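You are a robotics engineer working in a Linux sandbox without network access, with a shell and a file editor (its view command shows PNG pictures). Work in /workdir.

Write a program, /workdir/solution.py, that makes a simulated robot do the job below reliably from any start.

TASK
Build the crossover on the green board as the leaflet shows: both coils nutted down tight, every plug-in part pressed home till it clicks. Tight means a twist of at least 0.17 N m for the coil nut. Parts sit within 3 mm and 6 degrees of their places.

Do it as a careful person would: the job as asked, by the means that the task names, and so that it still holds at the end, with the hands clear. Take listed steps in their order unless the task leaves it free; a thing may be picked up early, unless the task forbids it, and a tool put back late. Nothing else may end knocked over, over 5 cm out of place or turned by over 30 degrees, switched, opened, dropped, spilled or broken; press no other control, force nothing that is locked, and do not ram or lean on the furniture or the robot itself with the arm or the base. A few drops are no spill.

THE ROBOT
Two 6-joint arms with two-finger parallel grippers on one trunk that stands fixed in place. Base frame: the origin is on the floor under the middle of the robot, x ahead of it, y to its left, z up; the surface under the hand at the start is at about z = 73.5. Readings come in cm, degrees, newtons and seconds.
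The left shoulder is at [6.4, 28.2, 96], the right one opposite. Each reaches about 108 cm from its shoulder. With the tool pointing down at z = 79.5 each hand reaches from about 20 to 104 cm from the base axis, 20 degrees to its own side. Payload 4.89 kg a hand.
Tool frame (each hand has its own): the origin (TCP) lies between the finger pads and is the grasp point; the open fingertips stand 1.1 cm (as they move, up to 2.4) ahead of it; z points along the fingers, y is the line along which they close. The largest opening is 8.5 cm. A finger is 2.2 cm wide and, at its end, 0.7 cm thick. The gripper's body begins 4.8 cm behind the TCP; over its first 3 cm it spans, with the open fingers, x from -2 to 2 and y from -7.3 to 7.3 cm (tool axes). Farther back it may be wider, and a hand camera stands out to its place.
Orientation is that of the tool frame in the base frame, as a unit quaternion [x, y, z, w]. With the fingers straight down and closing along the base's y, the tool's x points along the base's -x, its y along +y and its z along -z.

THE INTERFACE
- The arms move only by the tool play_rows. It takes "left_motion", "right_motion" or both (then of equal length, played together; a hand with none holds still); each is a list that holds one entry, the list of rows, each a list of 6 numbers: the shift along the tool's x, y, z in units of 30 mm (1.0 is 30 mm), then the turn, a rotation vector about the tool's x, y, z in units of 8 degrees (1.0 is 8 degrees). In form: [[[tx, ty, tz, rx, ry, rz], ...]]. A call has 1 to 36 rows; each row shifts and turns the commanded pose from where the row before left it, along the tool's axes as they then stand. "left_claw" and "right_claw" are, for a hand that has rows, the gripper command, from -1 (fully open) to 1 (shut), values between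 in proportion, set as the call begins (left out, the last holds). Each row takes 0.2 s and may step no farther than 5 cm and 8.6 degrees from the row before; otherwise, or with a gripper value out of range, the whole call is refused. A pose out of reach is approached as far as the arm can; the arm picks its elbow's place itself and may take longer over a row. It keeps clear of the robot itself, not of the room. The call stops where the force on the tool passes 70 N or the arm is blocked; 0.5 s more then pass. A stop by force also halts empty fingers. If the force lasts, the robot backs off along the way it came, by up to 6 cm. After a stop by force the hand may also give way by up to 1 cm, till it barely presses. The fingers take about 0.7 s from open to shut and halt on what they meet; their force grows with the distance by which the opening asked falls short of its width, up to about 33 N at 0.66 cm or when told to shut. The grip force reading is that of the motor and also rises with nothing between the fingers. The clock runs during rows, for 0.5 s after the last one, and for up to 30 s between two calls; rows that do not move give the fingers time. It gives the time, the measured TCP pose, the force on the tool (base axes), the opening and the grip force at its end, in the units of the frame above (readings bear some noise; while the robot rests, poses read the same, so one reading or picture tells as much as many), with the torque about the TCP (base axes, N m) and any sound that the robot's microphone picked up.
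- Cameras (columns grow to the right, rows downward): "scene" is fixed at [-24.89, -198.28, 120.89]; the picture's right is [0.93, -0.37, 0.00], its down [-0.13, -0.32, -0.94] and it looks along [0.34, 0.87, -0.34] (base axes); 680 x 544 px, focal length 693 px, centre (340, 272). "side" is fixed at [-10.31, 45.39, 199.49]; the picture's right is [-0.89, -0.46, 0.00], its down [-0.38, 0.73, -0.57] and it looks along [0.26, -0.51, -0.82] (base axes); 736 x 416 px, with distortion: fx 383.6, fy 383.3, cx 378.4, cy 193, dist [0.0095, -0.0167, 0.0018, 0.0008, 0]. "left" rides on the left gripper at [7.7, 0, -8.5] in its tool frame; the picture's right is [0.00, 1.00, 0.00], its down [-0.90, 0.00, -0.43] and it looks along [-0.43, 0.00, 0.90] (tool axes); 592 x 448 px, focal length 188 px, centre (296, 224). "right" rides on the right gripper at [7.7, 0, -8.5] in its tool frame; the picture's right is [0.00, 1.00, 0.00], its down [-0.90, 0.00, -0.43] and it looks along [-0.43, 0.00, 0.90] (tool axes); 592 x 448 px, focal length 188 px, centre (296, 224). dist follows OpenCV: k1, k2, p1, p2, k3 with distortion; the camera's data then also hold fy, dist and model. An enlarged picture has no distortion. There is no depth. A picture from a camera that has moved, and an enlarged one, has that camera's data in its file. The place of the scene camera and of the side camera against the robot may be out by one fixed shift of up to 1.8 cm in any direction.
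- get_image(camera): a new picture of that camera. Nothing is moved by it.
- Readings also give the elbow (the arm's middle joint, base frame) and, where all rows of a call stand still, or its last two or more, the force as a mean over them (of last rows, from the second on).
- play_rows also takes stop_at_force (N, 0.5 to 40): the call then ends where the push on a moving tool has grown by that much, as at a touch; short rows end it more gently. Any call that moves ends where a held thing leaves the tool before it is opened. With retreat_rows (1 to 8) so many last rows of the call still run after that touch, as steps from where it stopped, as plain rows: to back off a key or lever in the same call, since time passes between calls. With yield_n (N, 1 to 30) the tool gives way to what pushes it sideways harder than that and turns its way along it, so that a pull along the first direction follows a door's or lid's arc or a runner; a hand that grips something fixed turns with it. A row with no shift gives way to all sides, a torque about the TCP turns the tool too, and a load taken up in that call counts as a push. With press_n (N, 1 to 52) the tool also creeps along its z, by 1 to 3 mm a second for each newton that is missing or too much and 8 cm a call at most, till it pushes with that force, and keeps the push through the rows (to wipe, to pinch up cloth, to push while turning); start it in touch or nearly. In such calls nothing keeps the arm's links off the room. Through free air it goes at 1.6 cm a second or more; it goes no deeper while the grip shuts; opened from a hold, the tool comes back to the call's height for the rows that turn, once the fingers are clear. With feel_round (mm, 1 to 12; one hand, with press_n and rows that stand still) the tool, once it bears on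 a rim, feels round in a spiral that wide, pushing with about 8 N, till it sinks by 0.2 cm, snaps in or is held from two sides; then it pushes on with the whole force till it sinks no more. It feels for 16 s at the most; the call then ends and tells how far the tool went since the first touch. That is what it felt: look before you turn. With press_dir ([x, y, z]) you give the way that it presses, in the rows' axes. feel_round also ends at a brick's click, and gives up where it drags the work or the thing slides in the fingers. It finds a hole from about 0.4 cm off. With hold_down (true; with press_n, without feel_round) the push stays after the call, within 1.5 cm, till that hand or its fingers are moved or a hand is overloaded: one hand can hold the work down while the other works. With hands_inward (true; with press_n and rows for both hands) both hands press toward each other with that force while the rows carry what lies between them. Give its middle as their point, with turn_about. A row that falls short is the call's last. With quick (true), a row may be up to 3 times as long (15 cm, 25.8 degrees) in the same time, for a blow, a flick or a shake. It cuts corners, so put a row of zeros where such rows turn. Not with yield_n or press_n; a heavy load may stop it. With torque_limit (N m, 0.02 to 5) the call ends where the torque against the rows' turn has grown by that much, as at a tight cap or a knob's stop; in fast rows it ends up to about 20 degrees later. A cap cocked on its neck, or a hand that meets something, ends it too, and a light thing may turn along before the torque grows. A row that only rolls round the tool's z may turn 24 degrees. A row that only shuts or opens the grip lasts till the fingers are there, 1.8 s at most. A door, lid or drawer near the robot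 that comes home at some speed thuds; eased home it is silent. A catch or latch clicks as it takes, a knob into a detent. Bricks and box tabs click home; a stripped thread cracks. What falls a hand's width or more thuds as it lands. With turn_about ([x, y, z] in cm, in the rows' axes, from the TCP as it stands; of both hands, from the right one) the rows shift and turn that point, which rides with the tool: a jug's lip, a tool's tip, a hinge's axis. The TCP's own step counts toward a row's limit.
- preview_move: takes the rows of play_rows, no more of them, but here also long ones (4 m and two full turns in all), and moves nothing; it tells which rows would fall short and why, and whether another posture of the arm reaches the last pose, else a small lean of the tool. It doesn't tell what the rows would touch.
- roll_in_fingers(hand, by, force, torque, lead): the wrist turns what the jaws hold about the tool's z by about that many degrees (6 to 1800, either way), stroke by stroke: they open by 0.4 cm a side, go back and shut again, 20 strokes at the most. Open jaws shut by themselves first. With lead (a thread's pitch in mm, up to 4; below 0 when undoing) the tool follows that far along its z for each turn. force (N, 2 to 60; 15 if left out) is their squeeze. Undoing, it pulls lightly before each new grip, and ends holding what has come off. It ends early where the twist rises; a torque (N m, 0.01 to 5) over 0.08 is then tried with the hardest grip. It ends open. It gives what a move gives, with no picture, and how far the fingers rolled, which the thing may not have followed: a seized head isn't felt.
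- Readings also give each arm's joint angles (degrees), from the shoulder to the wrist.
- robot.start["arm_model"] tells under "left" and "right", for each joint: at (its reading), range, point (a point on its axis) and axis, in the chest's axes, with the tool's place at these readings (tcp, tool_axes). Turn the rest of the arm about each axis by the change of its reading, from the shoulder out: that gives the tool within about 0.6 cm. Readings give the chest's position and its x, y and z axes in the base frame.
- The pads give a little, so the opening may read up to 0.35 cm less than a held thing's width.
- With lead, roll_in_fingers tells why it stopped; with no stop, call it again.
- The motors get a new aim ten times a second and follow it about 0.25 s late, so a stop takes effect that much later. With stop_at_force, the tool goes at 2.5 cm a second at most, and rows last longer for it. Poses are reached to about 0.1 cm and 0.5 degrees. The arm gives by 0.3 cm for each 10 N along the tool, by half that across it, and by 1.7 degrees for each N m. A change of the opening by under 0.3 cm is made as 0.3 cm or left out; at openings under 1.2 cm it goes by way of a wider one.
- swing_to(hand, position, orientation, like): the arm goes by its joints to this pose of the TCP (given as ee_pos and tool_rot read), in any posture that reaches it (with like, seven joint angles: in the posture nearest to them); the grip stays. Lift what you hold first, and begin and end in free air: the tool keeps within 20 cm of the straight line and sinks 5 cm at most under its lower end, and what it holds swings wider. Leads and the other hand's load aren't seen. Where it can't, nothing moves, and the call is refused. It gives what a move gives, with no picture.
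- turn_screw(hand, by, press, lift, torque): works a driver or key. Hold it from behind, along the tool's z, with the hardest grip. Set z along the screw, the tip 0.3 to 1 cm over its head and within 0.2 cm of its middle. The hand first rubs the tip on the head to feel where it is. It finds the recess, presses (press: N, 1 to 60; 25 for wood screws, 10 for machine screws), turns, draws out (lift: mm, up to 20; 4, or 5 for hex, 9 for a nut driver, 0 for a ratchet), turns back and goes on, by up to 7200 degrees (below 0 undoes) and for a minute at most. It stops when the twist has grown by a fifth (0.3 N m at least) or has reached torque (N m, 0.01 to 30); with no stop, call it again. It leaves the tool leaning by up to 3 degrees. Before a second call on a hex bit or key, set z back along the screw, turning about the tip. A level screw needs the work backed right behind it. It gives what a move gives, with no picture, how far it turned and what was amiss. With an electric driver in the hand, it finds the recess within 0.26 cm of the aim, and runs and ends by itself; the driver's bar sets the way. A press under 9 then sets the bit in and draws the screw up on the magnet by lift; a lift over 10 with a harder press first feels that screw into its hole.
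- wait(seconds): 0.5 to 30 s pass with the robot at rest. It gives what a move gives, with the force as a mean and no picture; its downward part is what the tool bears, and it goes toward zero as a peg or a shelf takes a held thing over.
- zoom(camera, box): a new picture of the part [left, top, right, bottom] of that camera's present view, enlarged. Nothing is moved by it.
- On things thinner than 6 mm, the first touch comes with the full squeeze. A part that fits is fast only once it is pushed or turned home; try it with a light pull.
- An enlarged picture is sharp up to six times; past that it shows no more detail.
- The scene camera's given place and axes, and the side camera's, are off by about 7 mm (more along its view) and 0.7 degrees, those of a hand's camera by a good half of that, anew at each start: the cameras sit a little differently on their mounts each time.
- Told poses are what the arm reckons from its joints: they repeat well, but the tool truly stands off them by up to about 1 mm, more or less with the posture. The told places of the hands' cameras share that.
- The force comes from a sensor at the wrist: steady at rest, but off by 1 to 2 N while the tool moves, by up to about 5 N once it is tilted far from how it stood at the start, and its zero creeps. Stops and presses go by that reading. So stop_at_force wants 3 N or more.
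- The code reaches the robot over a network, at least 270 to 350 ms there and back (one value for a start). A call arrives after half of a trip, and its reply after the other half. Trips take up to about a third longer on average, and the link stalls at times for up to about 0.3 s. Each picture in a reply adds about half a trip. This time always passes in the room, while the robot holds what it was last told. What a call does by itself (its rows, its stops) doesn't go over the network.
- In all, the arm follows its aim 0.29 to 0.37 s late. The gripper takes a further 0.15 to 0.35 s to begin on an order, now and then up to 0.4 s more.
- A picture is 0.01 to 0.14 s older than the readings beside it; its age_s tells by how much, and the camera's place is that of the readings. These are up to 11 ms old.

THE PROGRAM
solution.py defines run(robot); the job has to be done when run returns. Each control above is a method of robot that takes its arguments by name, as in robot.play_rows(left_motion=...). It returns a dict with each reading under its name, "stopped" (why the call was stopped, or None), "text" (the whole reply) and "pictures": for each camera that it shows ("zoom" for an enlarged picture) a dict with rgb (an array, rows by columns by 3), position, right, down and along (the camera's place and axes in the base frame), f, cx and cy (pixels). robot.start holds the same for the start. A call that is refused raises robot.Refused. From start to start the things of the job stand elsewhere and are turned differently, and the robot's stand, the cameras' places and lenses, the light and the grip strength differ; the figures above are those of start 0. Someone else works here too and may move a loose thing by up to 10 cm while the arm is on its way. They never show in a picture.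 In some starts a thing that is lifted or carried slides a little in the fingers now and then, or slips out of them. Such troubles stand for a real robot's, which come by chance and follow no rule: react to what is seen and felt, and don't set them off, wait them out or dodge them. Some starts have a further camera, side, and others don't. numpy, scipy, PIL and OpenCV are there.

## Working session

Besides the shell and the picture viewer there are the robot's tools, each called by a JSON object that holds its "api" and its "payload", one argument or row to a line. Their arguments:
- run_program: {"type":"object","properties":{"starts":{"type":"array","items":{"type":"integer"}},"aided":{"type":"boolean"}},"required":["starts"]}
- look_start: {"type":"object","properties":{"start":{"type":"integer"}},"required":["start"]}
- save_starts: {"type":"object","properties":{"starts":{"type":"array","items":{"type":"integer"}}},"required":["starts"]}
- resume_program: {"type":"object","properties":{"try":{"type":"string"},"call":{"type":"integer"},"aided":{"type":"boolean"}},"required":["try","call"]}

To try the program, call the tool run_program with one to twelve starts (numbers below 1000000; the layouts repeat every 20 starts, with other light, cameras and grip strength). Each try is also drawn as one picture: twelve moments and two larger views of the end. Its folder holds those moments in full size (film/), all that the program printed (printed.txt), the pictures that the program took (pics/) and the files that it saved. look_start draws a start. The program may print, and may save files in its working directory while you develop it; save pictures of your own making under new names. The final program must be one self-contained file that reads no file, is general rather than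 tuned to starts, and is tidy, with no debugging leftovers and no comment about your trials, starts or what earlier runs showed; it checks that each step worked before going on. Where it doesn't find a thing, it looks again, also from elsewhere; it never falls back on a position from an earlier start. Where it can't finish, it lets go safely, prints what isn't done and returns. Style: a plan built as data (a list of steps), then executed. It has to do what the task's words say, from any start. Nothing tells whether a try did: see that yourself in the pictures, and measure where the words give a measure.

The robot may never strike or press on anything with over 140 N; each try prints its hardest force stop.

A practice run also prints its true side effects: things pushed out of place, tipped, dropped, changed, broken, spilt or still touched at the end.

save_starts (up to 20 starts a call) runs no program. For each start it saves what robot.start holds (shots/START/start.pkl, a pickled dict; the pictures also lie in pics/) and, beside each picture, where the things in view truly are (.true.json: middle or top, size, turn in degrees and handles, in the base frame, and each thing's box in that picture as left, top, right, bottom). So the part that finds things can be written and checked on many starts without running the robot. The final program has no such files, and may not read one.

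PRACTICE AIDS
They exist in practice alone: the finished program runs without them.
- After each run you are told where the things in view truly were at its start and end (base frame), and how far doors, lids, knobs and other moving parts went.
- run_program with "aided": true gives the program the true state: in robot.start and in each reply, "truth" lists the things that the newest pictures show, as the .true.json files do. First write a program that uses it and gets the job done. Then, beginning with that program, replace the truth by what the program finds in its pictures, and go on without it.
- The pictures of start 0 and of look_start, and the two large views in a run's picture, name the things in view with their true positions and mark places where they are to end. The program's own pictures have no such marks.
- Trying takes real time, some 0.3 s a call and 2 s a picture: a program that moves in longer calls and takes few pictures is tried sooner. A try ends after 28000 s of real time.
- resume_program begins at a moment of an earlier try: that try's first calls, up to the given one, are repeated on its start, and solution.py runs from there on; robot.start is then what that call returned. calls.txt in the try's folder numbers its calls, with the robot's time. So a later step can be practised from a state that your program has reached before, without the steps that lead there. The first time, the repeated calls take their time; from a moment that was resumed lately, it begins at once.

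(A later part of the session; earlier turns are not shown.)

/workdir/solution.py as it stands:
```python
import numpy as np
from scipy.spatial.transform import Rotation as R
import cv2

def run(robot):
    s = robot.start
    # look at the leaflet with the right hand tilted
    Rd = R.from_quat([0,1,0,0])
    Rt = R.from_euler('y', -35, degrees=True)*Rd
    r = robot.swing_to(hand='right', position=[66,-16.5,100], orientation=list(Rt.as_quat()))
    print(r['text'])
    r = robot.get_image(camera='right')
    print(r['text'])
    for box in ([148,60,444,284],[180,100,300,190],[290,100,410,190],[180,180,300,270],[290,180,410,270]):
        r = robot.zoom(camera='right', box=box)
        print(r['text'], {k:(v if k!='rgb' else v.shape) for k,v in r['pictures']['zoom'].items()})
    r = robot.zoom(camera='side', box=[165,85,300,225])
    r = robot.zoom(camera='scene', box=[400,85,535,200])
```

View /workdir/v/a.png

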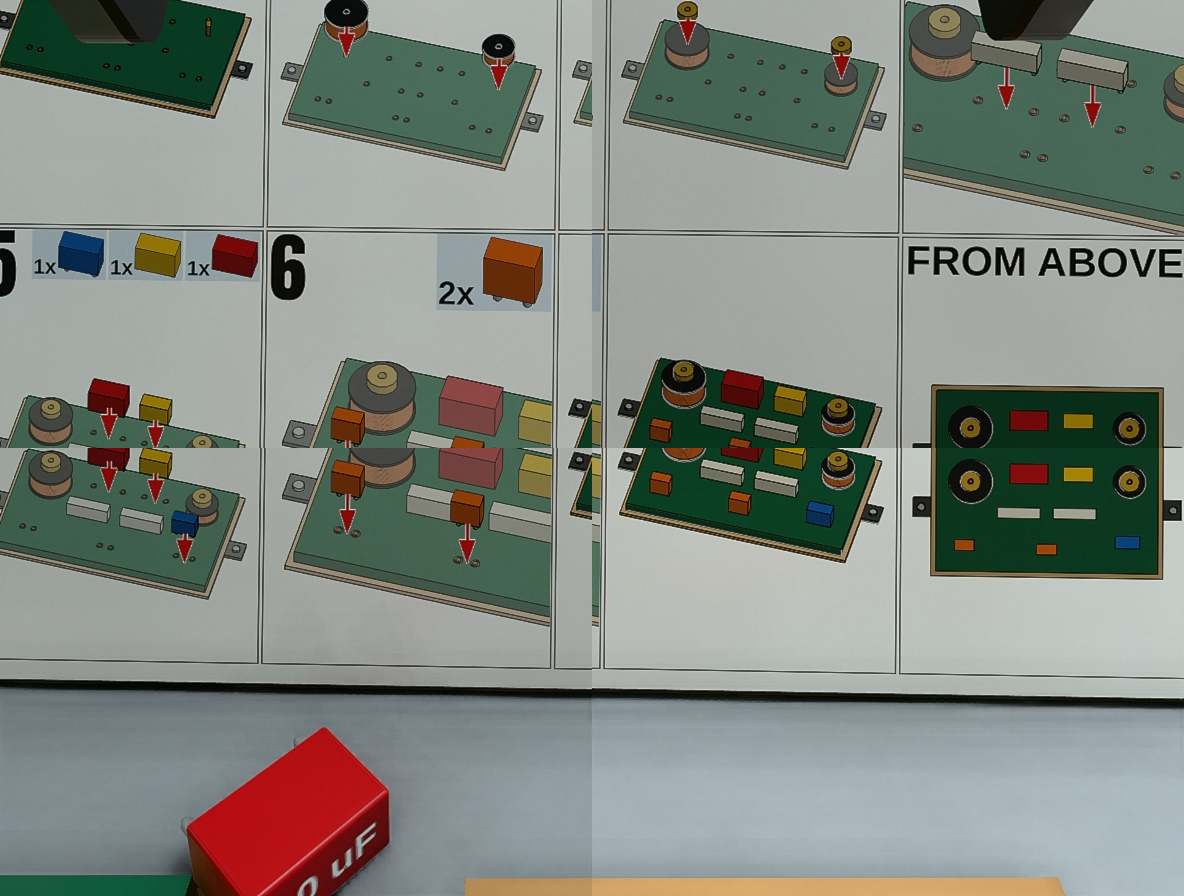

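```bash
cd /workdir; cat > dev.py <<'EOF'
import numpy as np, cv2
from scipy.spatial.transform import Rotation as R
DOWN = R.from_quat([0,1,0,0])
class Bot:
    def __init__(s, robot):
        s.r = robot; s.last = robot.start
    def note(s, r):
        if 'left_ee_pos' in r: s.last = r
        return r
    def pose(s, h):
        return np.array(s.last[h+'_ee_pos'],float), R.from_quat(s.last[h+'_tool_rot'])
    def rows(s, h, p, rot, step=4.0, turn=8.0, n=None):
        p0, r0 = s.pose(h)
        rv = (r0.inv()*rot).as_rotvec()
        n = n or max(1, int(np.ceil(max(np.linalg.norm(np.array(p)-p0)/step, np.degrees(np.linalg.norm(rv))/turn))))
        out=[]
        for i in range(n):
            ri = r0*R.from_rotvec(rv*i/n)
            out.append(list(ri.inv().apply((np.array(p)-p0)/n)/3)+list(np.degrees(rv)/n/8))
        return [[float(x) for x in o] for o in out]
    def go(s, h, p, rot=None, claw=None, step=4.0, still=0, **kw):
        rot = rot if rot is not None else s.pose(h)[1]
        rows = s.rows(h,p,rot,step)+[[0.]*6]*still
        a = {h+'_motion':[rows]}
        if claw is not None: a[h+'_claw']=claw
        return s.note(s.r.play_rows(**a, **kw))
    def grip(s,h,width):
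        c = float(np.clip(1-2*width/8.5,-1,1))
        return s.note(s.r.play_rows(**{h+'_motion':[[[0.]*6]], h+'_claw':c}))
    def swing(s,h,p,rot,**kw):
        return s.note(s.r.swing_to(hand=h,position=[float(x) for x in p],orientation=[float(x) for x in rot.as_quat()],**kw))
    def cam(s,h):
        p,r = s.pose(h)
        return dict(position=p+r.apply([7.7,0,-8.5]), right=r.apply([0,1,0]), down=r.apply([-.9026,0,-.4305]), along=r.apply([-.4305,0,.9026]), f=s.r.start['pictures'][h]['f'],cx=296.,cy=224.)
    def zoom_at(s,h,P,z=6):
        c=s.cam(h); d=np.array(P)-c['position']
        u=c['cx']+c['f']*d@c['right']/(d@c['along']); v=c['cy']+c['f']*d@c['down']/(d@c['along'])
        w,hh=592/z,448/z
        l=np.clip(u-w/2,0,592-w); t=np.clip(v-hh/2,0,448-hh)
        return s.r.zoom(camera=h,box=[float(l),float(t),float(l+w),float(t+hh)])
    def show(s,h,tag=''):
        r=s.last
        print(tag,h,r[h+'_ee_pos'],r[h+'_tool_rot'],'F',r[h+'_wrist_force'],'T',r[h+'_torque'],'w',r[h+'_gripper_width'],r[h+'_grasp_force'],r['stopped'],'|',[l for l in r['text'].split('\n') if not l.startswith(('left_','right_','chest','time'))])
EOF
cat > mk.sh <<'EOF'
#!/bin/bash
cat dev.py $1 > solution.py
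EOF
chmod +x mk.sh
cat > e1.py <<'EOF'
def run(robot):
    b=Bot(robot)
    b.go('left',[53,45,105])
    r=b.go('right',[62,-10,100],DOWN)
    print(r.keys(), list(r['pictures']))
    b.show('right')
    T=R.from_euler('y',25.5,degrees=True)*DOWN
    r=b.go('right',[58,8,90],T); b.show('right')
    print(b.cam('right'))
    r=robot.get_image(camera='right'); print({k:v for k,v in r['pictures']['right'].items() if k!='rgb'})
    b.zoom_at('right',[62,8,75],2.5)
    b.zoom_at('right',[66,16,75],6)
    b.zoom_at('right',[66,4,75],6)
    r=b.go('right',[58,-21,90],T); b.show('right')
    b.zoom_at('right',[62,-21,75],2.5)
    r=b.go('right',[52,-15,84],DOWN); b.show('right')
    for P in ([45.6,-20.1,74.4],[47.2,-11,74.2],[47.9,-25.7,74.1]):
        b.zoom_at('right',P,4)
    r=b.go('right',[52,5,84],DOWN); b.show('right')
    for P in ([47.9,0.9,74.1],[44.6,9.5,74.1]):
        b.zoom_at('right',P,4)
    T=R.from_euler('y',-40,degrees=True)*DOWN
    r=b.go('right',[52,8,84],T); b.show('right')
    b.zoom_at('right',[66,16,77],6)
    b.zoom_at('right',[66,-2,77],6)
    b.zoom_at('right',[58,-8,75],4)
EOF
./mk.sh e1.py
```

```text
(no output)
```

{"api": "run_program", "payload": {
  "starts": [0],
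  "aided": true
}}

```text
start 0: the program ran to its end; ended at 22 s after 20 calls; force stops 0; side effects: none; picture: runs/003_start0/film.png
truly, at the start (base frame, cm): large copper coil middle [47.0, 44.0, 74.9], turned 177.0 degrees; small copper coil middle [67.0, 31.5, 74.5], turned -60.0 degrees; large capacitor middle [71.8, -8.6, 74.9], turned -42.0 degrees; medium capacitor middle [45.6, -20.1, 74.4], turned 107.0 degrees; small capacitor middle [47.2, -11.0, 74.2], turned -33.0 degrees; power resistor middle [67.5, -34.3, 74.1], turned -40.0 degrees; power resistor middle [47.9, 0.9, 74.1], turned -1.0 degrees; link plug middle [60.7, -35.1, 74.1], turned 71.0 degrees; link plug middle [47.9, -25.7, 74.1], turned 0.0 degrees; coil nut middle [44.6, 9.5, 74.1], turned -161.0 degrees; coil nut middle [55.2, 25.8, 74.1], turned -25.0 degrees; leaflet middle [86.6, -16.5, 86.8], turned -91.0 degrees; bass port middle [55.0, 61.0, 75.7], turned -90.0 degrees; control knob middle [62.5, 58.5, 74.3], turned -90.0 degrees
truly, at the end (base frame, cm): large copper coil middle [47.0, 44.0, 74.9], turned 177.0 degrees; small copper coil middle [67.0, 31.5, 74.5], turned -60.0 degrees; large capacitor middle [71.8, -8.6, 74.9], turned -42.0 degrees; medium capacitor middle [45.6, -20.1, 74.4], turned 107.0 degrees; small capacitor middle [47.2, -11.0, 74.2], turned -33.0 degrees; power resistor middle [67.5, -34.3, 74.1], turned -40.0 degrees; power resistor middle [47.9, 0.9, 74.1], turned -1.0 degrees; link plug middle [60.7, -35.1, 74.1], turned 71.0 degrees; link plug middle [47.9, -25.7, 74.1], turned 0.0 degrees; coil nut middle [44.6, 9.5, 74.1], turned -161.0 degrees; coil nut middle [55.2, 25.8, 74.1], turned -25.0 degrees; bass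 port middle [55.0, 61.0, 75.7], turned -90.0 degrees; control knob middle [62.5, 58.5, 74.3], turned -90.0 degrees; control knob middle [68.5, 58.5, 74.3], turned -90.0 degrees; full range driver middle [63.0, 66.5, 75.1], turned -90.0 degrees; small tweeter middle [55.0, 69.0, 74.7], turned -90.0 degrees
dict_keys(['stopped', 'text', 'time_s', 'left_ee_pos', 'left_tool_rot', 'left_wrist_force', 'left_torque', 'left_gripper_width', 'left_grasp_force', 'left_joint angles', 'left_elbow', 'right_ee_pos', 'right_tool_rot', 'right_wrist_force', 'right_torque', 'right_gripper_width', 'right_grasp_force', 'right_joint angles', 'right_elbow', "right joints allow a turn about the tool's z of", 'chest position', 'chest axes', 'truth', 'pictures']) []
 right [61.98, -9.94, 99.97] [0.001, 1.0, -0.001, 0.0] F [0.0, -0.5, 0.0] T [0.1, -0.01, 0.0] w 8.52 0.1 None | ["right joints allow a turn about the tool's z of: [150.0, -190.0]"]
 right [57.95, 8.01, 90.08] [-0.001, 0.976, -0.001, -0.22] F [0.8, 0.2, -2.6] T [-0.02, 0.28, -0.01] w 8.52 0.1 None | ["right joints allow a turn about the tool's z of: [140.0, -200.0]"]
{'position': array([ 54.6413037 ,   8.01868111, 101.06145953]), 'right': array([-0.00238966,  0.999996  , -0.00151052]), 'down': array([1.00000431, 0.00239215, 0.00163182]), 'along': array([ 0.00163543, -0.00150663, -1.00000603]), 'f': 188.1, 'cx': 296.0, 'cy': 224.0}
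{'position': array([ 54.8 ,   7.89, 100.95]), 'right': array([-2.7e-03,  1.0e+00,  5.0e-04]), 'down': array([1.    , 0.0027, 0.001 ]), 'along': array([ 1.e-03,  5.e-04, -1.e+00]), 'f': 188.1, 'cx': 296.0, 'cy': 224.0, 'age_s': 0.031}
 right [58.06, -21.1, 89.88] [0.0, 0.976, 0.001, -0.22] F [1.0, 0.3, -2.4] T [-0.05, 0.35, 0.02] w 8.52 0.0 None | ["right joints allow a turn about the tool's z of: [170.0, -180.0]"]
 right [51.99, -15.05, 84.11] [-0.001, 1.0, -0.001, -0.002] F [0.4, -0.2, -0.7] T [0.02, 0.04, -0.01] w 8.52 0.0 None | ["right joints allow a turn about the tool's z of: [160.0, -190.0]"]
 right [52.03, 5.07, 83.99] [-0.001, 1.0, 0.0, -0.002] F [0.0, 0.1, -0.5] T [-0.01, -0.01, -0.01] w 8.52 0.0 None | ["right joints allow a turn about the tool's z of: [140.0, -210.0]"]
 right [52.1, 8.03, 84.0] [0.002, 0.94, 0.002, 0.342] F [-1.0, -1.5, 3.6] T [0.15, 0.18, 0.14] w 8.52 0.1 None | ["right joints allow a turn about the tool's z of: [130.0, -210.0]"]
```

```bash
cd /workdir; cat > mont.py <<'EOF'
import sys,cv2,glob,numpy as np
# usage: mont.py cols scale files...
cols=int(sys.argv[1]); sc=float(sys.argv[2]); fs=sys.argv[3:]
im=[cv2.imread(f) for f in fs]
h,w=im[0].shape[:2]
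w2,h2=int(w*sc),int(h*sc)
o=[]
for f,i in zip(fs,im):
    i=cv2.resize(i,(w2,h2),interpolation=cv2.INTER_AREA)
    cv2.putText(i,f.split('/')[-1][:-4],(3,12),0,0.4,(255,0,255),1)
    o.append(i)
while len(o)%cols: o.append(np.zeros_like(o[0]))
cv2.imwrite('v/a.png',np.vstack([np.hstack(o[i:i+cols]) for i in range(0,len(o),cols)]))
EOF
ls runs/003_start0/pics/*.png | tr '\n' ' '; python3 mont.py 2 1 $(ls runs/003_start0/pics/*zoom*.png | head -4)
```

```text
runs/003_start0/pics/000_left.png runs/003_start0/pics/000_right.png runs/003_start0/pics/000_scene.png runs/003_start0/pics/000_side.png runs/003_start0/pics/005_right.png runs/003_start0/pics/006_zoom.png runs/003_start0/pics/007_zoom.png runs/003_start0/pics/008_zoom.png runs/003_start0/pics/010_zoom.png runs/003_start0/pics/013_zoom.png runs/003_start0/pics/014_zoom.png runs/003_start0/pics/015_zoom.png runs/003_start0/pics/018_zoom.png runs/003_start0/pics/019_zoom.png runs/003_start0/pics/021_zoom.png runs/003_start0/pics/022_zoom.png runs/003_start0/pics/023_zoom.png 
```

View /workdir/v/a.png

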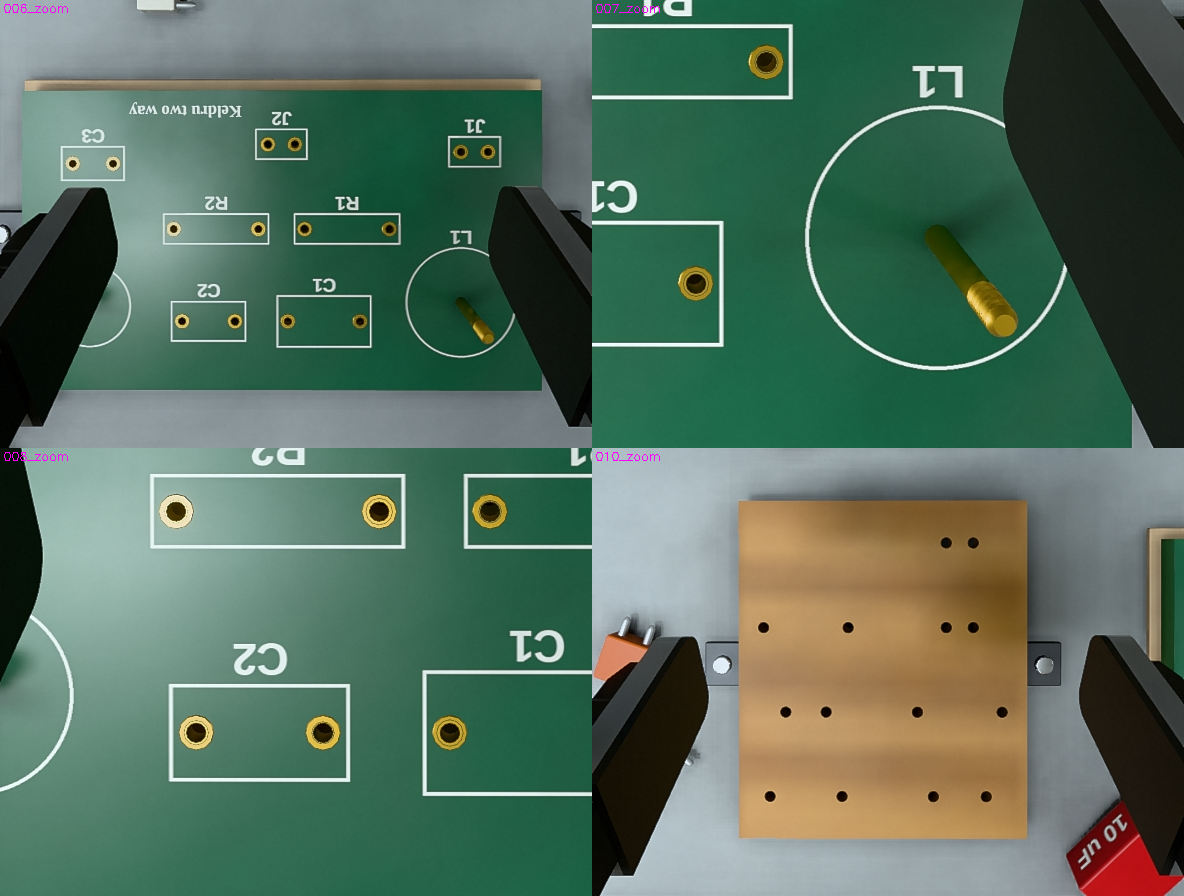

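```bash
cd /workdir; python3 mont.py 3 0.75 $(ls runs/003_start0/pics/*zoom*.png | tail -8)
```

```text
(no output)
```

View /workdir/v/a.png

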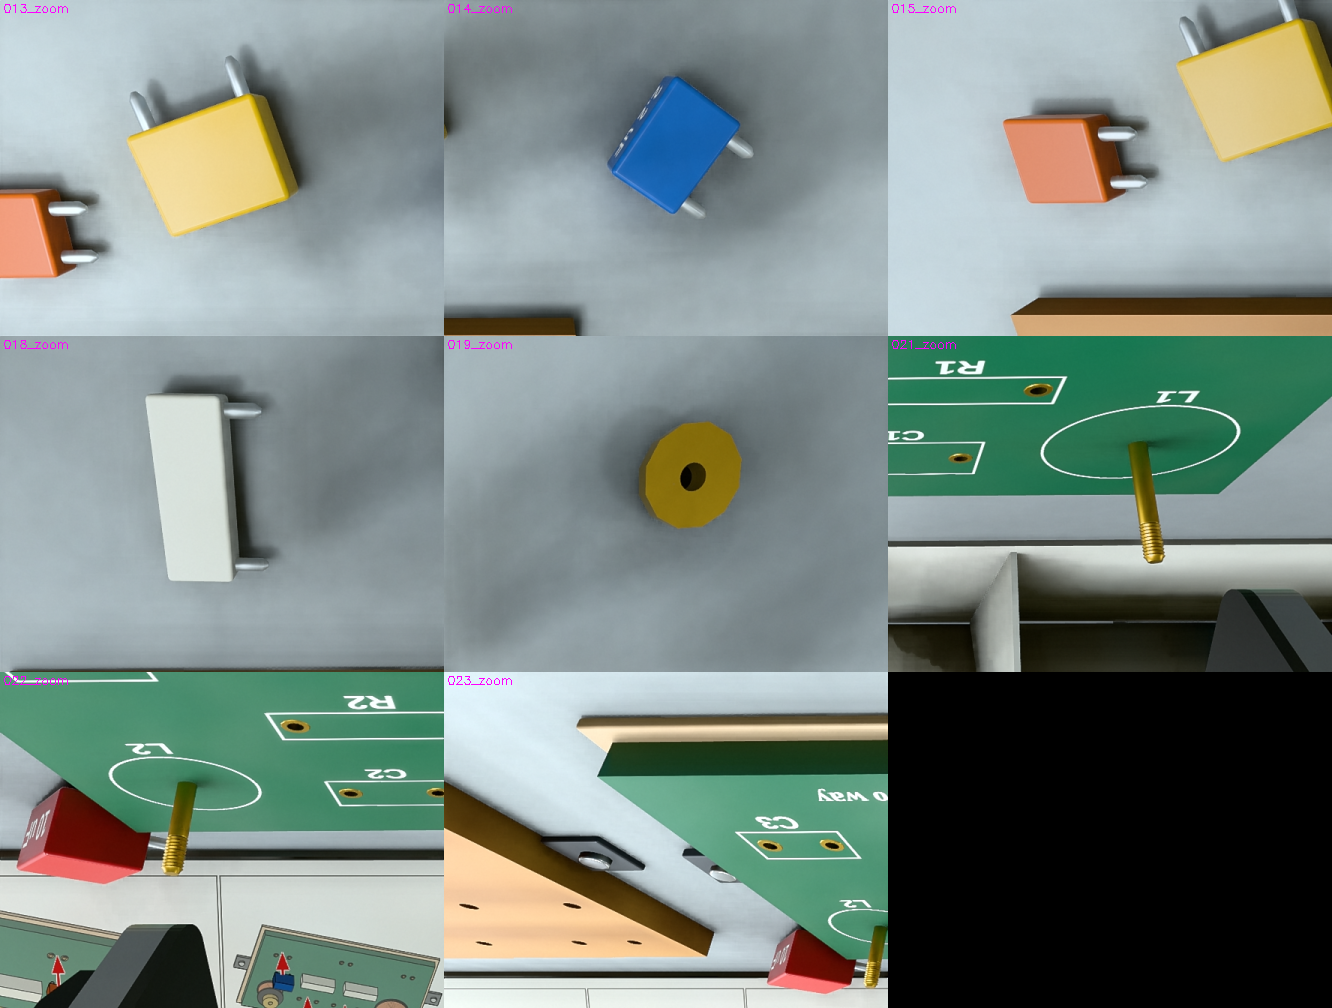

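```bash
cd /workdir; cat >> dev.py <<'EOF'
def tip(w): return 2.4-(5.69-np.sqrt(5.715**2-(w/2-0.55)**2))
def yawed(a): return R.from_euler('z',a,degrees=True)*DOWN
def frame(x,z):
    x=np.array(x,float);z=np.array(z,float);x/=np.linalg.norm(x);z/=np.linalg.norm(z)
    return R.from_matrix(np.column_stack([x,np.cross(z,x),z]))
def truth(r,name): return [t for t in r['truth'] if name in t['name']]
EOF
cat > e2.py <<'EOF'
import pickle
def run(robot):
    b=Bot(robot)
    data=[]
    B=np.array([63,7.5,75.3])
    b.go('right',[55,-35,100])
    for yaw,tilt,h in [(0,0,22),(0,25,24),(0,-15,22),(70,0,22),(70,20,24),(-70,0,22),(-70,20,24),(0,0,30),(30,10,18)]:
        T=R.from_euler('z',yaw,degrees=True)*R.from_euler('y',tilt,degrees=True)*DOWN
        look=T.apply([-0.15,0,1]); look/=np.linalg.norm(look)
        cam=B-look*h
        r=b.go('left',cam-T.apply([7.7,0,-8.5]),T,claw=-1); b.show('left')
        z=b.zoom_at('left',B,h/24*2.2)
        data.append((r,z['pictures']['zoom']))
    pickle.dump(data,open('board_views.pkl','wb'))
    b.go('left',[50,25,95],DOWN)
    # pick the medium capacitor
    pins=np.array([np.cos(np.radians(197)),np.sin(np.radians(197)),0])
    c=np.array([45.6,-20.1,74.4]); bottom=c+pins*(3.7/2-1.2)
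    T=yawed(17)
    p=bottom+pins*0.1; p[2]=73.5+0.25+tip(3.6)
    b.go('right',p+[0,0,6],T,claw=1-2*5/8.5); b.go('right',p,T,step=1.5); b.show('right')
    b.grip('right',0); b.show('right')
    b.zoom_at('right',c,3)
    b.go('right',p+[0,0,10],T); b.show('right')
    H=np.array([48,-5,88.]) # bottom centre of the body
    s=np.sqrt(.5)
    TR=frame([0,-s,-s],[0,s,-s]); TL=frame([-1,0,0],[0,-s,-s])
    b.go('right',H+TR.apply([0.1,0,-(76.04-74.4)]),TR); b.show('right')
    pl=H-TL.apply([0,0,1.2+2.4])
    b.go('left',pl-TL.apply([0,0,6]),TL,claw=1-2*3/8.5); b.show('left')
    b.zoom_at('left',H,3)
    b.go('left',pl,TL,step=1,stop_at_force=5); b.show('left'); b.show('right')
    b.zoom_at('left',H,3); b.zoom_at('right',H,3)
    b.grip('left',0); b.show('left'); b.show('right')
    b.grip('right',5.5); b.show('left'); b.show('right')
    b.go('right',b.pose('right')[0]-TR.apply([0,0,5])); b.show('right')
    b.zoom_at('left',H,3); z=b.zoom_at('right',H,4)
    print(truth(z,'medium'))
    robot.zoom(camera='scene',box=[250,100,400,220])
    robot.zoom(camera='side',box=[230,150,400,260])
EOF
./mk.sh e2.py
```

```text
(no output)
```

{"api": "run_program", "payload": {
  "starts": [0],
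  "aided": true
}}

```text
start 0: the program ran to its end; ended at 58 s after 38 calls; force stops 0; side effects: xo cap yellow is still touched; picture: runs/004_start0/film.png
truly, at the start (base frame, cm): large copper coil middle [47.0, 44.0, 74.9], turned 177.0 degrees; small copper coil middle [67.0, 31.5, 74.5], turned -60.0 degrees; large capacitor middle [71.8, -8.6, 74.9], turned -42.0 degrees; medium capacitor middle [45.6, -20.1, 74.4], turned 107.0 degrees; small capacitor middle [47.2, -11.0, 74.2], turned -33.0 degrees; power resistor middle [67.5, -34.3, 74.1], turned -40.0 degrees; power resistor middle [47.9, 0.9, 74.1], turned -1.0 degrees; link plug middle [60.7, -35.1, 74.1], turned 71.0 degrees; link plug middle [47.9, -25.7, 74.1], turned 0.0 degrees; coil nut middle [44.6, 9.5, 74.1], turned -161.0 degrees; coil nut middle [55.2, 25.8, 74.1], turned -25.0 degrees; leaflet middle [86.6, -16.5, 86.8], turned -91.0 degrees; bass port middle [55.0, 61.0, 75.7], turned -90.0 degrees; control knob middle [62.5, 58.5, 74.3], turned -90.0 degrees
truly, at the end (base frame, cm): large copper coil middle [47.0, 44.0, 74.9], turned 177.0 degrees; small copper coil middle [67.0, 31.5, 74.5], turned -60.0 degrees; large capacitor middle [71.8, -8.6, 74.9], turned -42.0 degrees; medium capacitor middle [48.0, -4.6, 88.5], turned -180.0 degrees; small capacitor middle [47.2, -11.0, 74.2], turned -33.0 degrees; power resistor middle [67.5, -34.3, 74.1], turned -40.0 degrees; power resistor middle [47.9, 0.9, 74.1], turned -1.0 degrees; link plug middle [60.7, -35.1, 74.1], turned 71.0 degrees; link plug middle [47.9, -25.7, 74.1], turned 0.0 degrees; coil nut middle [44.6, 9.5, 74.1], turned -161.0 degrees; coil nut middle [55.2, 25.8, 74.1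], turned -25.0 degrees; leaflet middle [86.6, -16.5, 86.8], turned -91.0 degrees
0.3] T [0.03, -0.06, -0.01] w 8.52 0.0 None | ["left joints allow a turn about the tool's z of: [210.0, -130.0]"]
 right [44.92, -20.32, 76.06] [-0.147, 0.989, 0.002, -0.001] F [0.4, 0.1, 0.2] T [-0.02, 0.03, 0.01] w 4.99 0.1 None | ["right joints allow a turn about the tool's z of: [180.0, -170.0]"]
 right [44.92, -20.32, 76.08] [-0.147, 0.989, 0.002, -0.001] F [0.4, 0.0, -0.1] T [-0.01, 0.04, 0.02] w 3.6 32.6 None | ["right joints allow a turn about the tool's z of: [180.0, -170.0]"]
 right [44.8, -20.33, 85.95] [-0.147, 0.989, -0.001, 0.003] F [0.3, 0.2, -0.9] T [-0.03, 0.05, -0.03] w 3.6 32.5 None | ["right joints allow a turn about the tool's z of: [180.0, -170.0]"]
 right [48.03, -6.22, 89.08] [0.654, -0.652, -0.271, -0.271] F [-0.3, 2.0, 0.8] T [-0.31, -0.01, -0.02] w 3.6 32.3 None | ["right joints allow a turn about the tool's z of: [250.0, -90.0]"]
 left [47.91, 1.82, 94.95] [-0.002, 0.925, -0.38, 0.0] F [0.0, -0.6, 0.8] T [0.18, 0.04, -0.03] w 2.95 0.0 None | ["left joints allow a turn about the tool's z of: [190.0, -150.0]"]
 left [48.02, -2.54, 90.48] [0.002, 0.923, -0.385, 0.0] F [-0.2, -0.7, 0.1] T [0.15, 0.02, -0.01] w 2.95 0.0 None | ["left joints allow a turn about the tool's z of: [200.0, -150.0]"]
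 right [48.01, -6.22, 89.08] [0.654, -0.652, -0.271, -0.271] F [-0.6, 1.8, 0.6] T [-0.26, -0.05, -0.06] w 3.6 32.4 None | ["left joints allow a turn about the tool's z of: [200.0, -150.0]"]
 left [48.02, -2.51, 90.46] [0.002, 0.923, -0.384, -0.001] F [0.1, 0.7, 0.2] T [0.1, 0.08, 0.04] w 1.8 32.6 None | ["left joints allow a turn about the tool's z of: [200.0, -150.0]"]
 right [48.01, -6.26, 89.13] [0.654, -0.652, -0.271, -0.271] F [-0.3, 0.7, 2.0] T [-0.21, -0.06, -0.05] w 3.6 33.3 None | ["left joints allow a turn about the tool's z of: [200.0, -150.0]"]
 left [48.01, -2.54, 90.48] [0.002, 0.923, -0.385, -0.001] F [0.0, -0.5, 0.4] T [0.16, 0.05, -0.03] w 1.8 33.2 None | ["right joints allow a turn about the tool's z of: [250.0, -90.0]"]
 right [48.05, -6.17, 89.12] [0.654, -0.652, -0.271, -0.271] F [0.0, 2.5, 1.2] T [-0.36, 0.01, 0.01] w 5.47 0.0 None | ["right joints allow a turn about the tool's z of: [250.0, -90.0]"]
 right [48.01, -9.66, 92.66] [0.654, -0.652, -0.271, -0.272] F [0.3, 2.6, 0.9] T [-0.35, 0.04, 0.03] w 5.47 0.0 None | ["right joints allow a turn about the tool's z of: [260.0, -80.0]"]
[{'name': 'medium capacitor', 'centre': [48.0, -4.6, 88.5], 'size': [3.6, 1.8, 3.7], 'yaw': -180.0, 'tilt': 45, 'foot_top_z': [86.5, 90.4]}]
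```

```bash
cd /workdir; ls runs/004_start0; python3 mont.py 3 0.7 $(ls runs/004_start0/pics/*zoom*.png | tail -8)
```

```text
board_views.pkl
calls.txt
film
film.png
pics
printed.txt
solution.py
```

View /workdir/v/a.png

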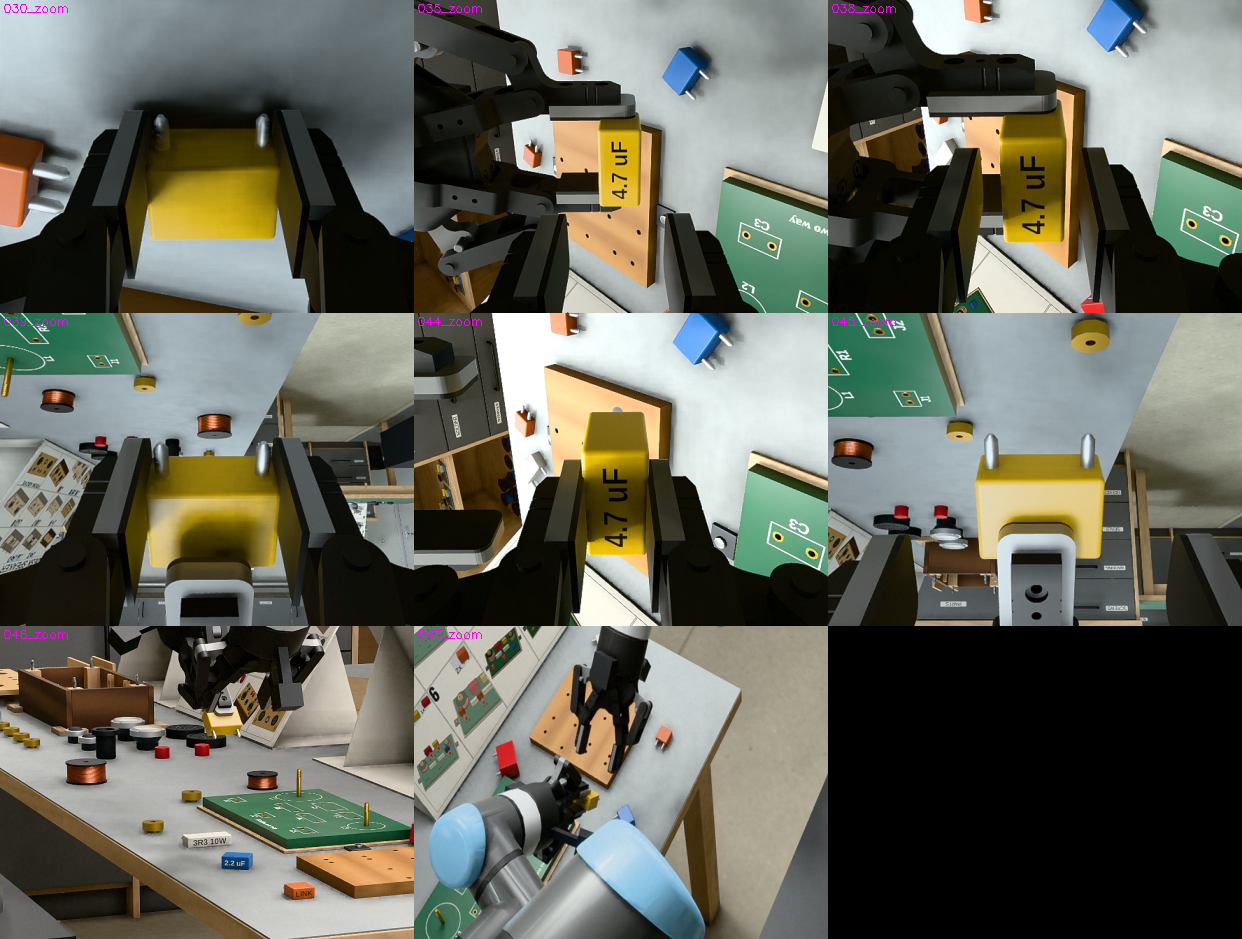

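```bash
cd /workdir
cat > ba0.py <<'EOF'
import pickle,numpy as np,cv2
from scipy.optimize import least_squares
from scipy.spatial.transform import Rotation as R
from scipy import ndimage as ni
D=pickle.load(open('runs/004_start0/board_views.pkl','rb'))
def cam(p,x=np.zeros(6)):
    M=np.column_stack([p['right'],p['down'],p['along']]); M=R.from_matrix(M).as_matrix()
    return p['position']+M@x[:3], M@R.from_rotvec(x[3:]).as_matrix()
def proj(p,P,x=np.zeros(6)):
    c,M=cam(p,x); q=(np.asarray(P)-c)@M
    return np.stack([p['cx']+p['f']*q[...,0]/q[...,2],p['cy']+p['f']*q[...,1]/q[...,2]],-1)
def back(p,uv,z,x=np.zeros(6)):
    c,M=cam(p,x); uv=np.asarray(uv,float)
    d=np.stack([(uv[...,0]-p['cx'])/p['f'],(uv[...,1]-p['cy'])/p['f'],np.ones(uv.shape[:-1])],-1)@M.T
    return c+d*((z-c[2])/d[...,2])[...,None]
def samp(im,uv): return ni.map_coordinates(im,[uv[...,1]-.5,uv[...,0]-.5],order=1,mode='nearest')
if __name__=='__main__':
    for r,p in D:
        T=R.from_quat(r['left_tool_rot']); print(T.inv().apply(p['position']-r['left_ee_pos']).round(2),T.inv().apply(p['along']).round(4))
    obs=[]
    for k,(r,p) in enumerate(D):
        im=p['rgb'].astype(np.float32); g=(im[...,1]-im[...,0])/(im[...,1]+im[...,0]+10)
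        m=(g<0.02).astype(np.uint8)
        n,lab,st,ce=cv2.connectedComponentsWithStats(ni.binary_fill_holes(cv2.morphologyEx(m,cv2.MORPH_OPEN,np.ones((1,1)))).astype(np.uint8))
        dark=(im.max(2)<70)&(g<0.1)
        n,lab,st,ce=cv2.connectedComponentsWithStats(dark.astype(np.uint8))
        pts=[]
        for i in range(1,n):
            if not 15<st[i,4]<150: continue
            P=back(p,ce[i]+.5,75.3)
            if not(55<P[0]<71 and -6<P[1]<21): continue
            a=np.linspace(0,2*np.pi,32,endpoint=False); rr=np.linspace(.27,.5,24)
            for it in range(3):
                Q=P+np.stack([np.outer(np.cos(a),rr),np.outer(np.sin(a),rr),np.zeros((32,24))],-1)
                s=samp(im[...,0],proj(p,Q)); d=-np.diff(s,axis=1); j=d.argmax(1)
                w=np.clip(d,0,None)**2*(abs(np.arange(23)[None]-j[:,None])<6)
                re=(w*(rr[1:]+rr[:-1])/2).sum(1)/(w.sum(1)+1e-9)
                f=least_squares(lambda x:x[0]*np.cos(a)+x[1]*np.sin(a)+x[2]-re,[0,0,.38],loss='cauchy',f_scale=.01)
                P=P+[f.x[0],f.x[1],0]
            if np.median(abs(f.fun))<.012 and .3<f.x[2]<.45: pts.append((P,proj(p,P),f.x[2]))
        print(k,len(pts),np.mean([q[2] for q in pts]))
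        obs.append(pts)
    ref=np.array([q[0] for q in obs[int(np.argmax([len(o) for o in obs]))]])
    O=[(k,int(np.argmin(np.linalg.norm(ref-q[0],axis=1))),q[1]) for k,o in enumerate(obs) for q in o if np.min(np.linalg.norm(ref-q[0],axis=1))<.65]
    def res(x):
        P=np.column_stack([x[7:].reshape(-1,2),np.full(len(ref),x[6])])
        return np.concatenate([proj(D[k][1],P[j],x[:6])-uv for k,j,uv in O])
    f=least_squares(res,np.r_[np.zeros(6),75.3,ref[:,:2].ravel()],loss='soft_l1',f_scale=.5)
    print(f.x[:3],np.degrees(f.x[3:6]),f.x[6],'rms',np.std(f.fun))
    for k in range(len(D)): print(k,f.fun.reshape(-1,2)[[o[0]==k for o in O]].mean(0).round(2),f.fun.reshape(-1,2)[[o[0]==k for o in O]].std(0).round(2))
    P=f.x[7:].reshape(-1,2); print(P[np.lexsort((P[:,1],P[:,0].round(0)))].round(3))
    pickle.dump(f.x,open('x0.pkl','wb'))
EOF
python3 ba0.py
```

```text
[ 7.59 -0.02 -8.41] [-0.4317 -0.0034  0.902 ]
[ 7.53 -0.06 -8.47] [-4.302e-01 -9.000e-04  9.027e-01]
[ 7.59 -0.14 -8.4 ] [-4.288e-01  3.000e-04  9.034e-01]
[ 7.76 -0.14 -8.41] [-4.298e-01  7.000e-04  9.029e-01]
[ 7.73 -0.14 -8.4 ] [-4.304e-01  4.000e-04  9.026e-01]
[ 7.55  0.07 -8.45] [-0.4304 -0.0015  0.9027]
[ 7.58  0.08 -8.45] [-0.4309 -0.0013  0.9025]
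[ 7.59 -0.11 -8.46] [-4.309e-01 -4.000e-04  9.023e-01]
[ 7.68 -0.15 -8.39] [-4.316e-01 -1.000e-04  9.021e-01]
0 14 0.37012392906444214
1 13 0.3741226390404026
2 14 0.3672666501973545
3 12 0.3683695445438609
4 13 0.3730659383098508
5 12 0.37245243600615213
6 13 0.37359454230558503
7 14 0.3687882097412058
8 12 0.3723755855093189
[0.12943792 0.35482209 0.91355352] [ 0.50979187 -0.01630295  0.31210514] 75.01125949869812 rms 0.24682887492622013
0 [-0.35 -0.12] [0.06 0.09]
1 [ 0.15 -0.45] [0.07 0.07]
2 [0.11 0.04] [0.06 0.05]
3 [-0.34 -0.21] [0.08 0.1 ]
4 [-0.04  0.3 ] [0.08 0.1 ]
5 [0.41 0.08] [0.07 0.12]
6 [-0.29  0.19] [0.05 0.1 ]
7 [0.11 0.03] [0.05 0.09]
8 [0.24 0.07] [0.1  0.07]
[[57.544  6.167]
 [57.543  7.569]
 [57.937 16.17 ]
 [57.935 17.568]
 [58.547 -3.978]
 [58.55  -1.883]
 [61.946  1.272]
 [61.942  5.671]
 [61.94   8.069]
 [61.938 12.471]
 [66.744  1.7  ]
 [66.742  4.449]
 [66.743  7.2  ]
 [66.739 10.947]]
```

```bash
cd /workdir; cat > ba1.py <<'EOF'
exec(open('ba0.py').read().replace("print(","(lambda *a:0)("))
print()
for mode in ['told','tcp','told+shift']:
    def res(x):
        P=np.column_stack([x[10:].reshape(-1,2),np.full(len(ref),x[6])]); out=[]
        for k,j,uv in O:
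            r,p=D[k]; p=dict(p)
            if mode=='tcp':
                M=np.column_stack([p['right'],p['down'],p['along']]); T=M@np.array([[0,1,0],[-.9026,0,-.4305],[-.4305,0,.9026]])
                p['position']=r['left_ee_pos']+T@[7.68,0,-8.45]
            out.append(proj(p,P[j],x[:6])-uv)
        return np.concatenate(out+[x[7:10]])
    if mode=='told+shift': continue
    f=least_squares(res,np.r_[np.zeros(6),75.3,0,0,0,ref[:,:2].ravel()])
    C=np.linalg.pinv(f.jac.T@f.jac)*np.var(f.fun)
    print(mode,f.x[:3],np.degrees(f.x[3:6]),f.x[6],'rms',np.std(f.fun),np.sqrt(np.diag(C))[:7].round(3), f.x[10:].reshape(-1,2).mean(0))
import glob
for s in range(20):
    d=pickle.load(open(f'shots/{s}/start.pkl','rb')); o=[]
    for h in ['left','right']:
        p=d['pictures'][h]; T=R.from_quat(d[h+'_tool_rot']); m=d['arm_model'][h]
        o+=[T.inv().apply(p['position']-d[h+'_ee_pos']).round(2),T.inv().apply(p['position']-np.array(m['tcp'])-d['chest position']).round(2),T.inv().apply(p['along']).round(3),p['f'],p['rgb'].shape[:2],p.get('dist','')]
    print(s,*o)
EOF
python3 ba1.py
```

```text
told [0.13057028 0.35463313 0.91331392] [ 0.51076135 -0.01447517  0.29562094] 75.00929541691619 rms 0.24502087890046978 [0.01  0.015 0.028 0.    0.001 0.002 0.005] [61.62765843  6.6702657 ]
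tcp [0.15128931 0.28300647 0.94008105] [ 0.39780945  0.24100093 -0.62746302] 75.07147180817792 rms 0.3469856001749991 [0.013 0.021 0.039 0.001 0.001 0.003 0.008] [61.5357055   6.74818045]
0 [ 7.61 -0.1  -8.42] [ 7.6  -0.1  -8.43] [-0.43   0.     0.903] 188.1 (448, 592)  [ 7.6  -0.06 -8.43] [ 7.61 -0.07 -8.41] [-0.43  -0.     0.903] 188.1 (448, 592) 
1 [ 7.8   0.   -8.44] [ 7.8   0.04 -8.44] [-0.432  0.001  0.902] 188.1 (448, 592)  [ 7.79 -0.03 -8.41] [ 7.76  0.01 -8.43] [-0.43   0.001  0.903] 188.1 (448, 592) 
2 [ 7.51  0.01 -8.43] [ 7.53  0.04 -8.41] [-0.431 -0.002  0.902] 188.1 (448, 592)  [ 7.56  0.   -8.41] [ 7.56  0.03 -8.39] [-0.431 -0.001  0.902] 188.1 (448, 592) 
3 [ 7.56 -0.06 -8.44] [ 7.56 -0.06 -8.46] [-0.43  -0.     0.903] 188.1 (448, 592)  [ 7.58  0.   -8.41] [ 7.59 -0.03 -8.44] [-0.43  -0.     0.903] 188.1 (448, 592) 
4 [ 7.56 -0.08 -8.45] [ 7.59 -0.08 -8.45] [-0.43  -0.003  0.903] 188.1 (448, 592)  [ 7.59 -0.03 -8.47] [ 7.6  -0.03 -8.44] [-0.43  -0.003  0.903] 188.1 (448, 592) 
5 [ 7.5   0.   -8.43] [ 7.5   0.01 -8.42] [-0.431  0.001  0.902] 188.1 (448, 592)  [ 7.55  0.05 -8.41] [ 7.54  0.07 -8.4 ] [-0.431  0.001  0.903] 188.1 (448, 592) 
6 [ 7.57 -0.05 -8.4 ] [ 7.57 -0.04 -8.42] [-0.43  -0.001  0.903] 188.1 (448, 592)  [ 7.59 -0.04 -8.42] [ 7.56 -0.01 -8.41] [-0.431 -0.001  0.902] 188.1 (448, 592) 
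7 [ 7.74  0.14 -8.46] [ 7.75  0.14 -8.45] [-0.431 -0.002  0.903] 188.1 (448, 592)  [ 7.73  0.12 -8.44] [ 7.75  0.11 -8.45] [-0.43  -0.002  0.903] 188.1 (448, 592) 
8 [ 7.6  -0.12 -8.43] [ 7.62 -0.11 -8.43] [-0.431 -0.     0.902] 188.1 (448, 592)  [ 7.58 -0.06 -8.39] [ 7.59 -0.05 -8.41] [-0.43   0.001  0.903] 188.1 (448, 592) 
9 [ 7.75  0.12 -8.47] [ 7.77  0.12 -8.45] [-0.427  0.     0.904] 188.1 (448, 592)  [ 7.75  0.05 -8.41] [ 7.77  0.04 -8.4 ] [-0.428 -0.     0.904] 188.1 (448, 592) 
10 [ 7.69 -0.18 -8.45] [ 7.71 -0.15 -8.43] [-0.431  0.001  0.902] 188.1 (448, 592)  [ 7.67 -0.12 -8.41] [ 7.64 -0.09 -8.4 ] [-0.431 -0.001  0.902] 188.1 (448, 592) 
11 [ 7.68 -0.15 -8.44] [ 7.7  -0.15 -8.44] [-0.431  0.001  0.902] 188.1 (448, 592)  [ 7.64 -0.14 -8.44] [ 7.66 -0.13 -8.44] [-0.432  0.001  0.902] 188.1 (448, 592) 
12 [ 7.57  0.07 -8.43] [ 7.59  0.11 -8.44] [-0.431 -0.     0.902] 188.1 (448, 592)  [ 7.63  0.07 -8.4 ] [ 7.64  0.09 -8.43] [-0.43  -0.001  0.903] 188.1 (448, 592) 
13 [ 7.85  0.08 -8.42] [ 7.85  0.11 -8.43] [-0.43   0.     0.903] 188.1 (448, 592)  [ 7.82  0.01 -8.39] [ 7.8   0.04 -8.4 ] [-0.43   0.002  0.903] 188.1 (448, 592) 
14 [ 7.64 -0.11 -8.45] [ 7.67 -0.1  -8.45] [-0.431  0.     0.902] 188.1 (448, 592)  [ 7.63 -0.1  -8.43] [ 7.65 -0.08 -8.43] [-0.431  0.001  0.902] 188.1 (448, 592) 
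15 [ 7.78  0.06 -8.42] [ 7.8   0.07 -8.42] [-0.431 -0.001  0.902] 188.1 (448, 592)  [ 7.76  0.01 -8.46] [ 7.75  0.03 -8.43] [-0.43  -0.     0.903] 188.1 (448, 592) 
16 [ 7.54 -0.06 -8.42] [ 7.56 -0.03 -8.44] [-0.43  -0.     0.903] 188.1 (448, 592)  [ 7.57 -0.03 -8.42] [ 7.57  0.01 -8.43] [-0.43  -0.     0.903] 188.1 (448, 592) 
17 [ 7.61  0.11 -8.45] [ 7.64  0.11 -8.44] [-0.428 -0.     0.904] 188.1 (448, 592)  [ 7.65  0.08 -8.44] [ 7.66  0.08 -8.42] [-0.43   0.     0.903] 188.1 (448, 592) 
18 [ 7.55  0.03 -8.39] [ 7.55  0.04 -8.4 ] [-0.43   0.     0.903] 188.1 (448, 592)  [ 7.6   0.06 -8.43] [ 7.6   0.04 -8.43] [-0.43   0.     0.903] 188.1 (448, 592) 
19 [ 7.77 -0.06 -8.43] [ 7.78 -0.03 -8.46] [-0.431 -0.     0.903] 188.1 (448, 592)  [ 7.71 -0.06 -8.41] [ 7.7  -0.02 -8.44] [-0.43  -0.     0.903] 188.1 (448, 592) 
```

```bash
cd /workdir; cat runs/004_start0/calls.txt | tail -8; cat > e3.py <<'EOF'
def run(robot):
    b=Bot(robot)
    robot.start.setdefault('pictures',{}).setdefault('left',{'f':188.1})
    b.go('right',[50,-30,98],DOWN)
    T=yawed(90)
    S=np.array([66.65,3.17,75.0+3.6])
    b.go('left',S+[0,0,6],T); b.show('left')
    b.go('left',S+[0,0,1.8],T); b.show('left')
    b.zoom_at('left',S-[0,0,2.5],3.5)
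    for d in [(0,0),(.15,0),(.25,0),(-.15,0),(-.25,0),(0,.15),(0,.25),(0,-.15),(0,-.25)]:
        b.go('left',S+[d[0],d[1],1.6],T);b.go('left',S+[d[0],d[1],1.6],T)
        b.go('left',S+[d[0],d[1],0.5],T,step=0.15,stop_at_force=5,still=2); print(d,np.round(b.pose('left')[0]-S,2),b.last['left_wrist_force'],b.last['stopped'])
        b.go('left',b.pose('left')[0]*[1,1,0]+[0,0,S[2]+1.6],T)
    b.go('left',S+[0,0,1.6],T)
    b.go('left',S+[0,0,.5],T,step=.15,stop_at_force=5);b.show('left')
    for n in (6,10,15,20,25,30):
        r=b.note(robot.play_rows(left_motion=[[[0.]*6]*6],press_n=n)); b.show('left',n)
        if 'click' in r['text']: break
    z=b.zoom_at('left',S-[0,0,2.5],3.5); print(truth(z,'medium'))
    b.grip('left',3)
    b.go('left',S+[0,0,8],T)
    z=b.zoom_at('left',S-[0,0,2.5],3.5); print(truth(z,'medium'))
EOF
./mk.sh e3.py
```

```text
31 50.9 s zoom
32 52.8 s play_rows
33 54.4 s play_rows
34 55.8 s play_rows
35 56.2 s zoom
36 56.8 s zoom
37 57.5 s zoom
38 58.0 s zoom
```

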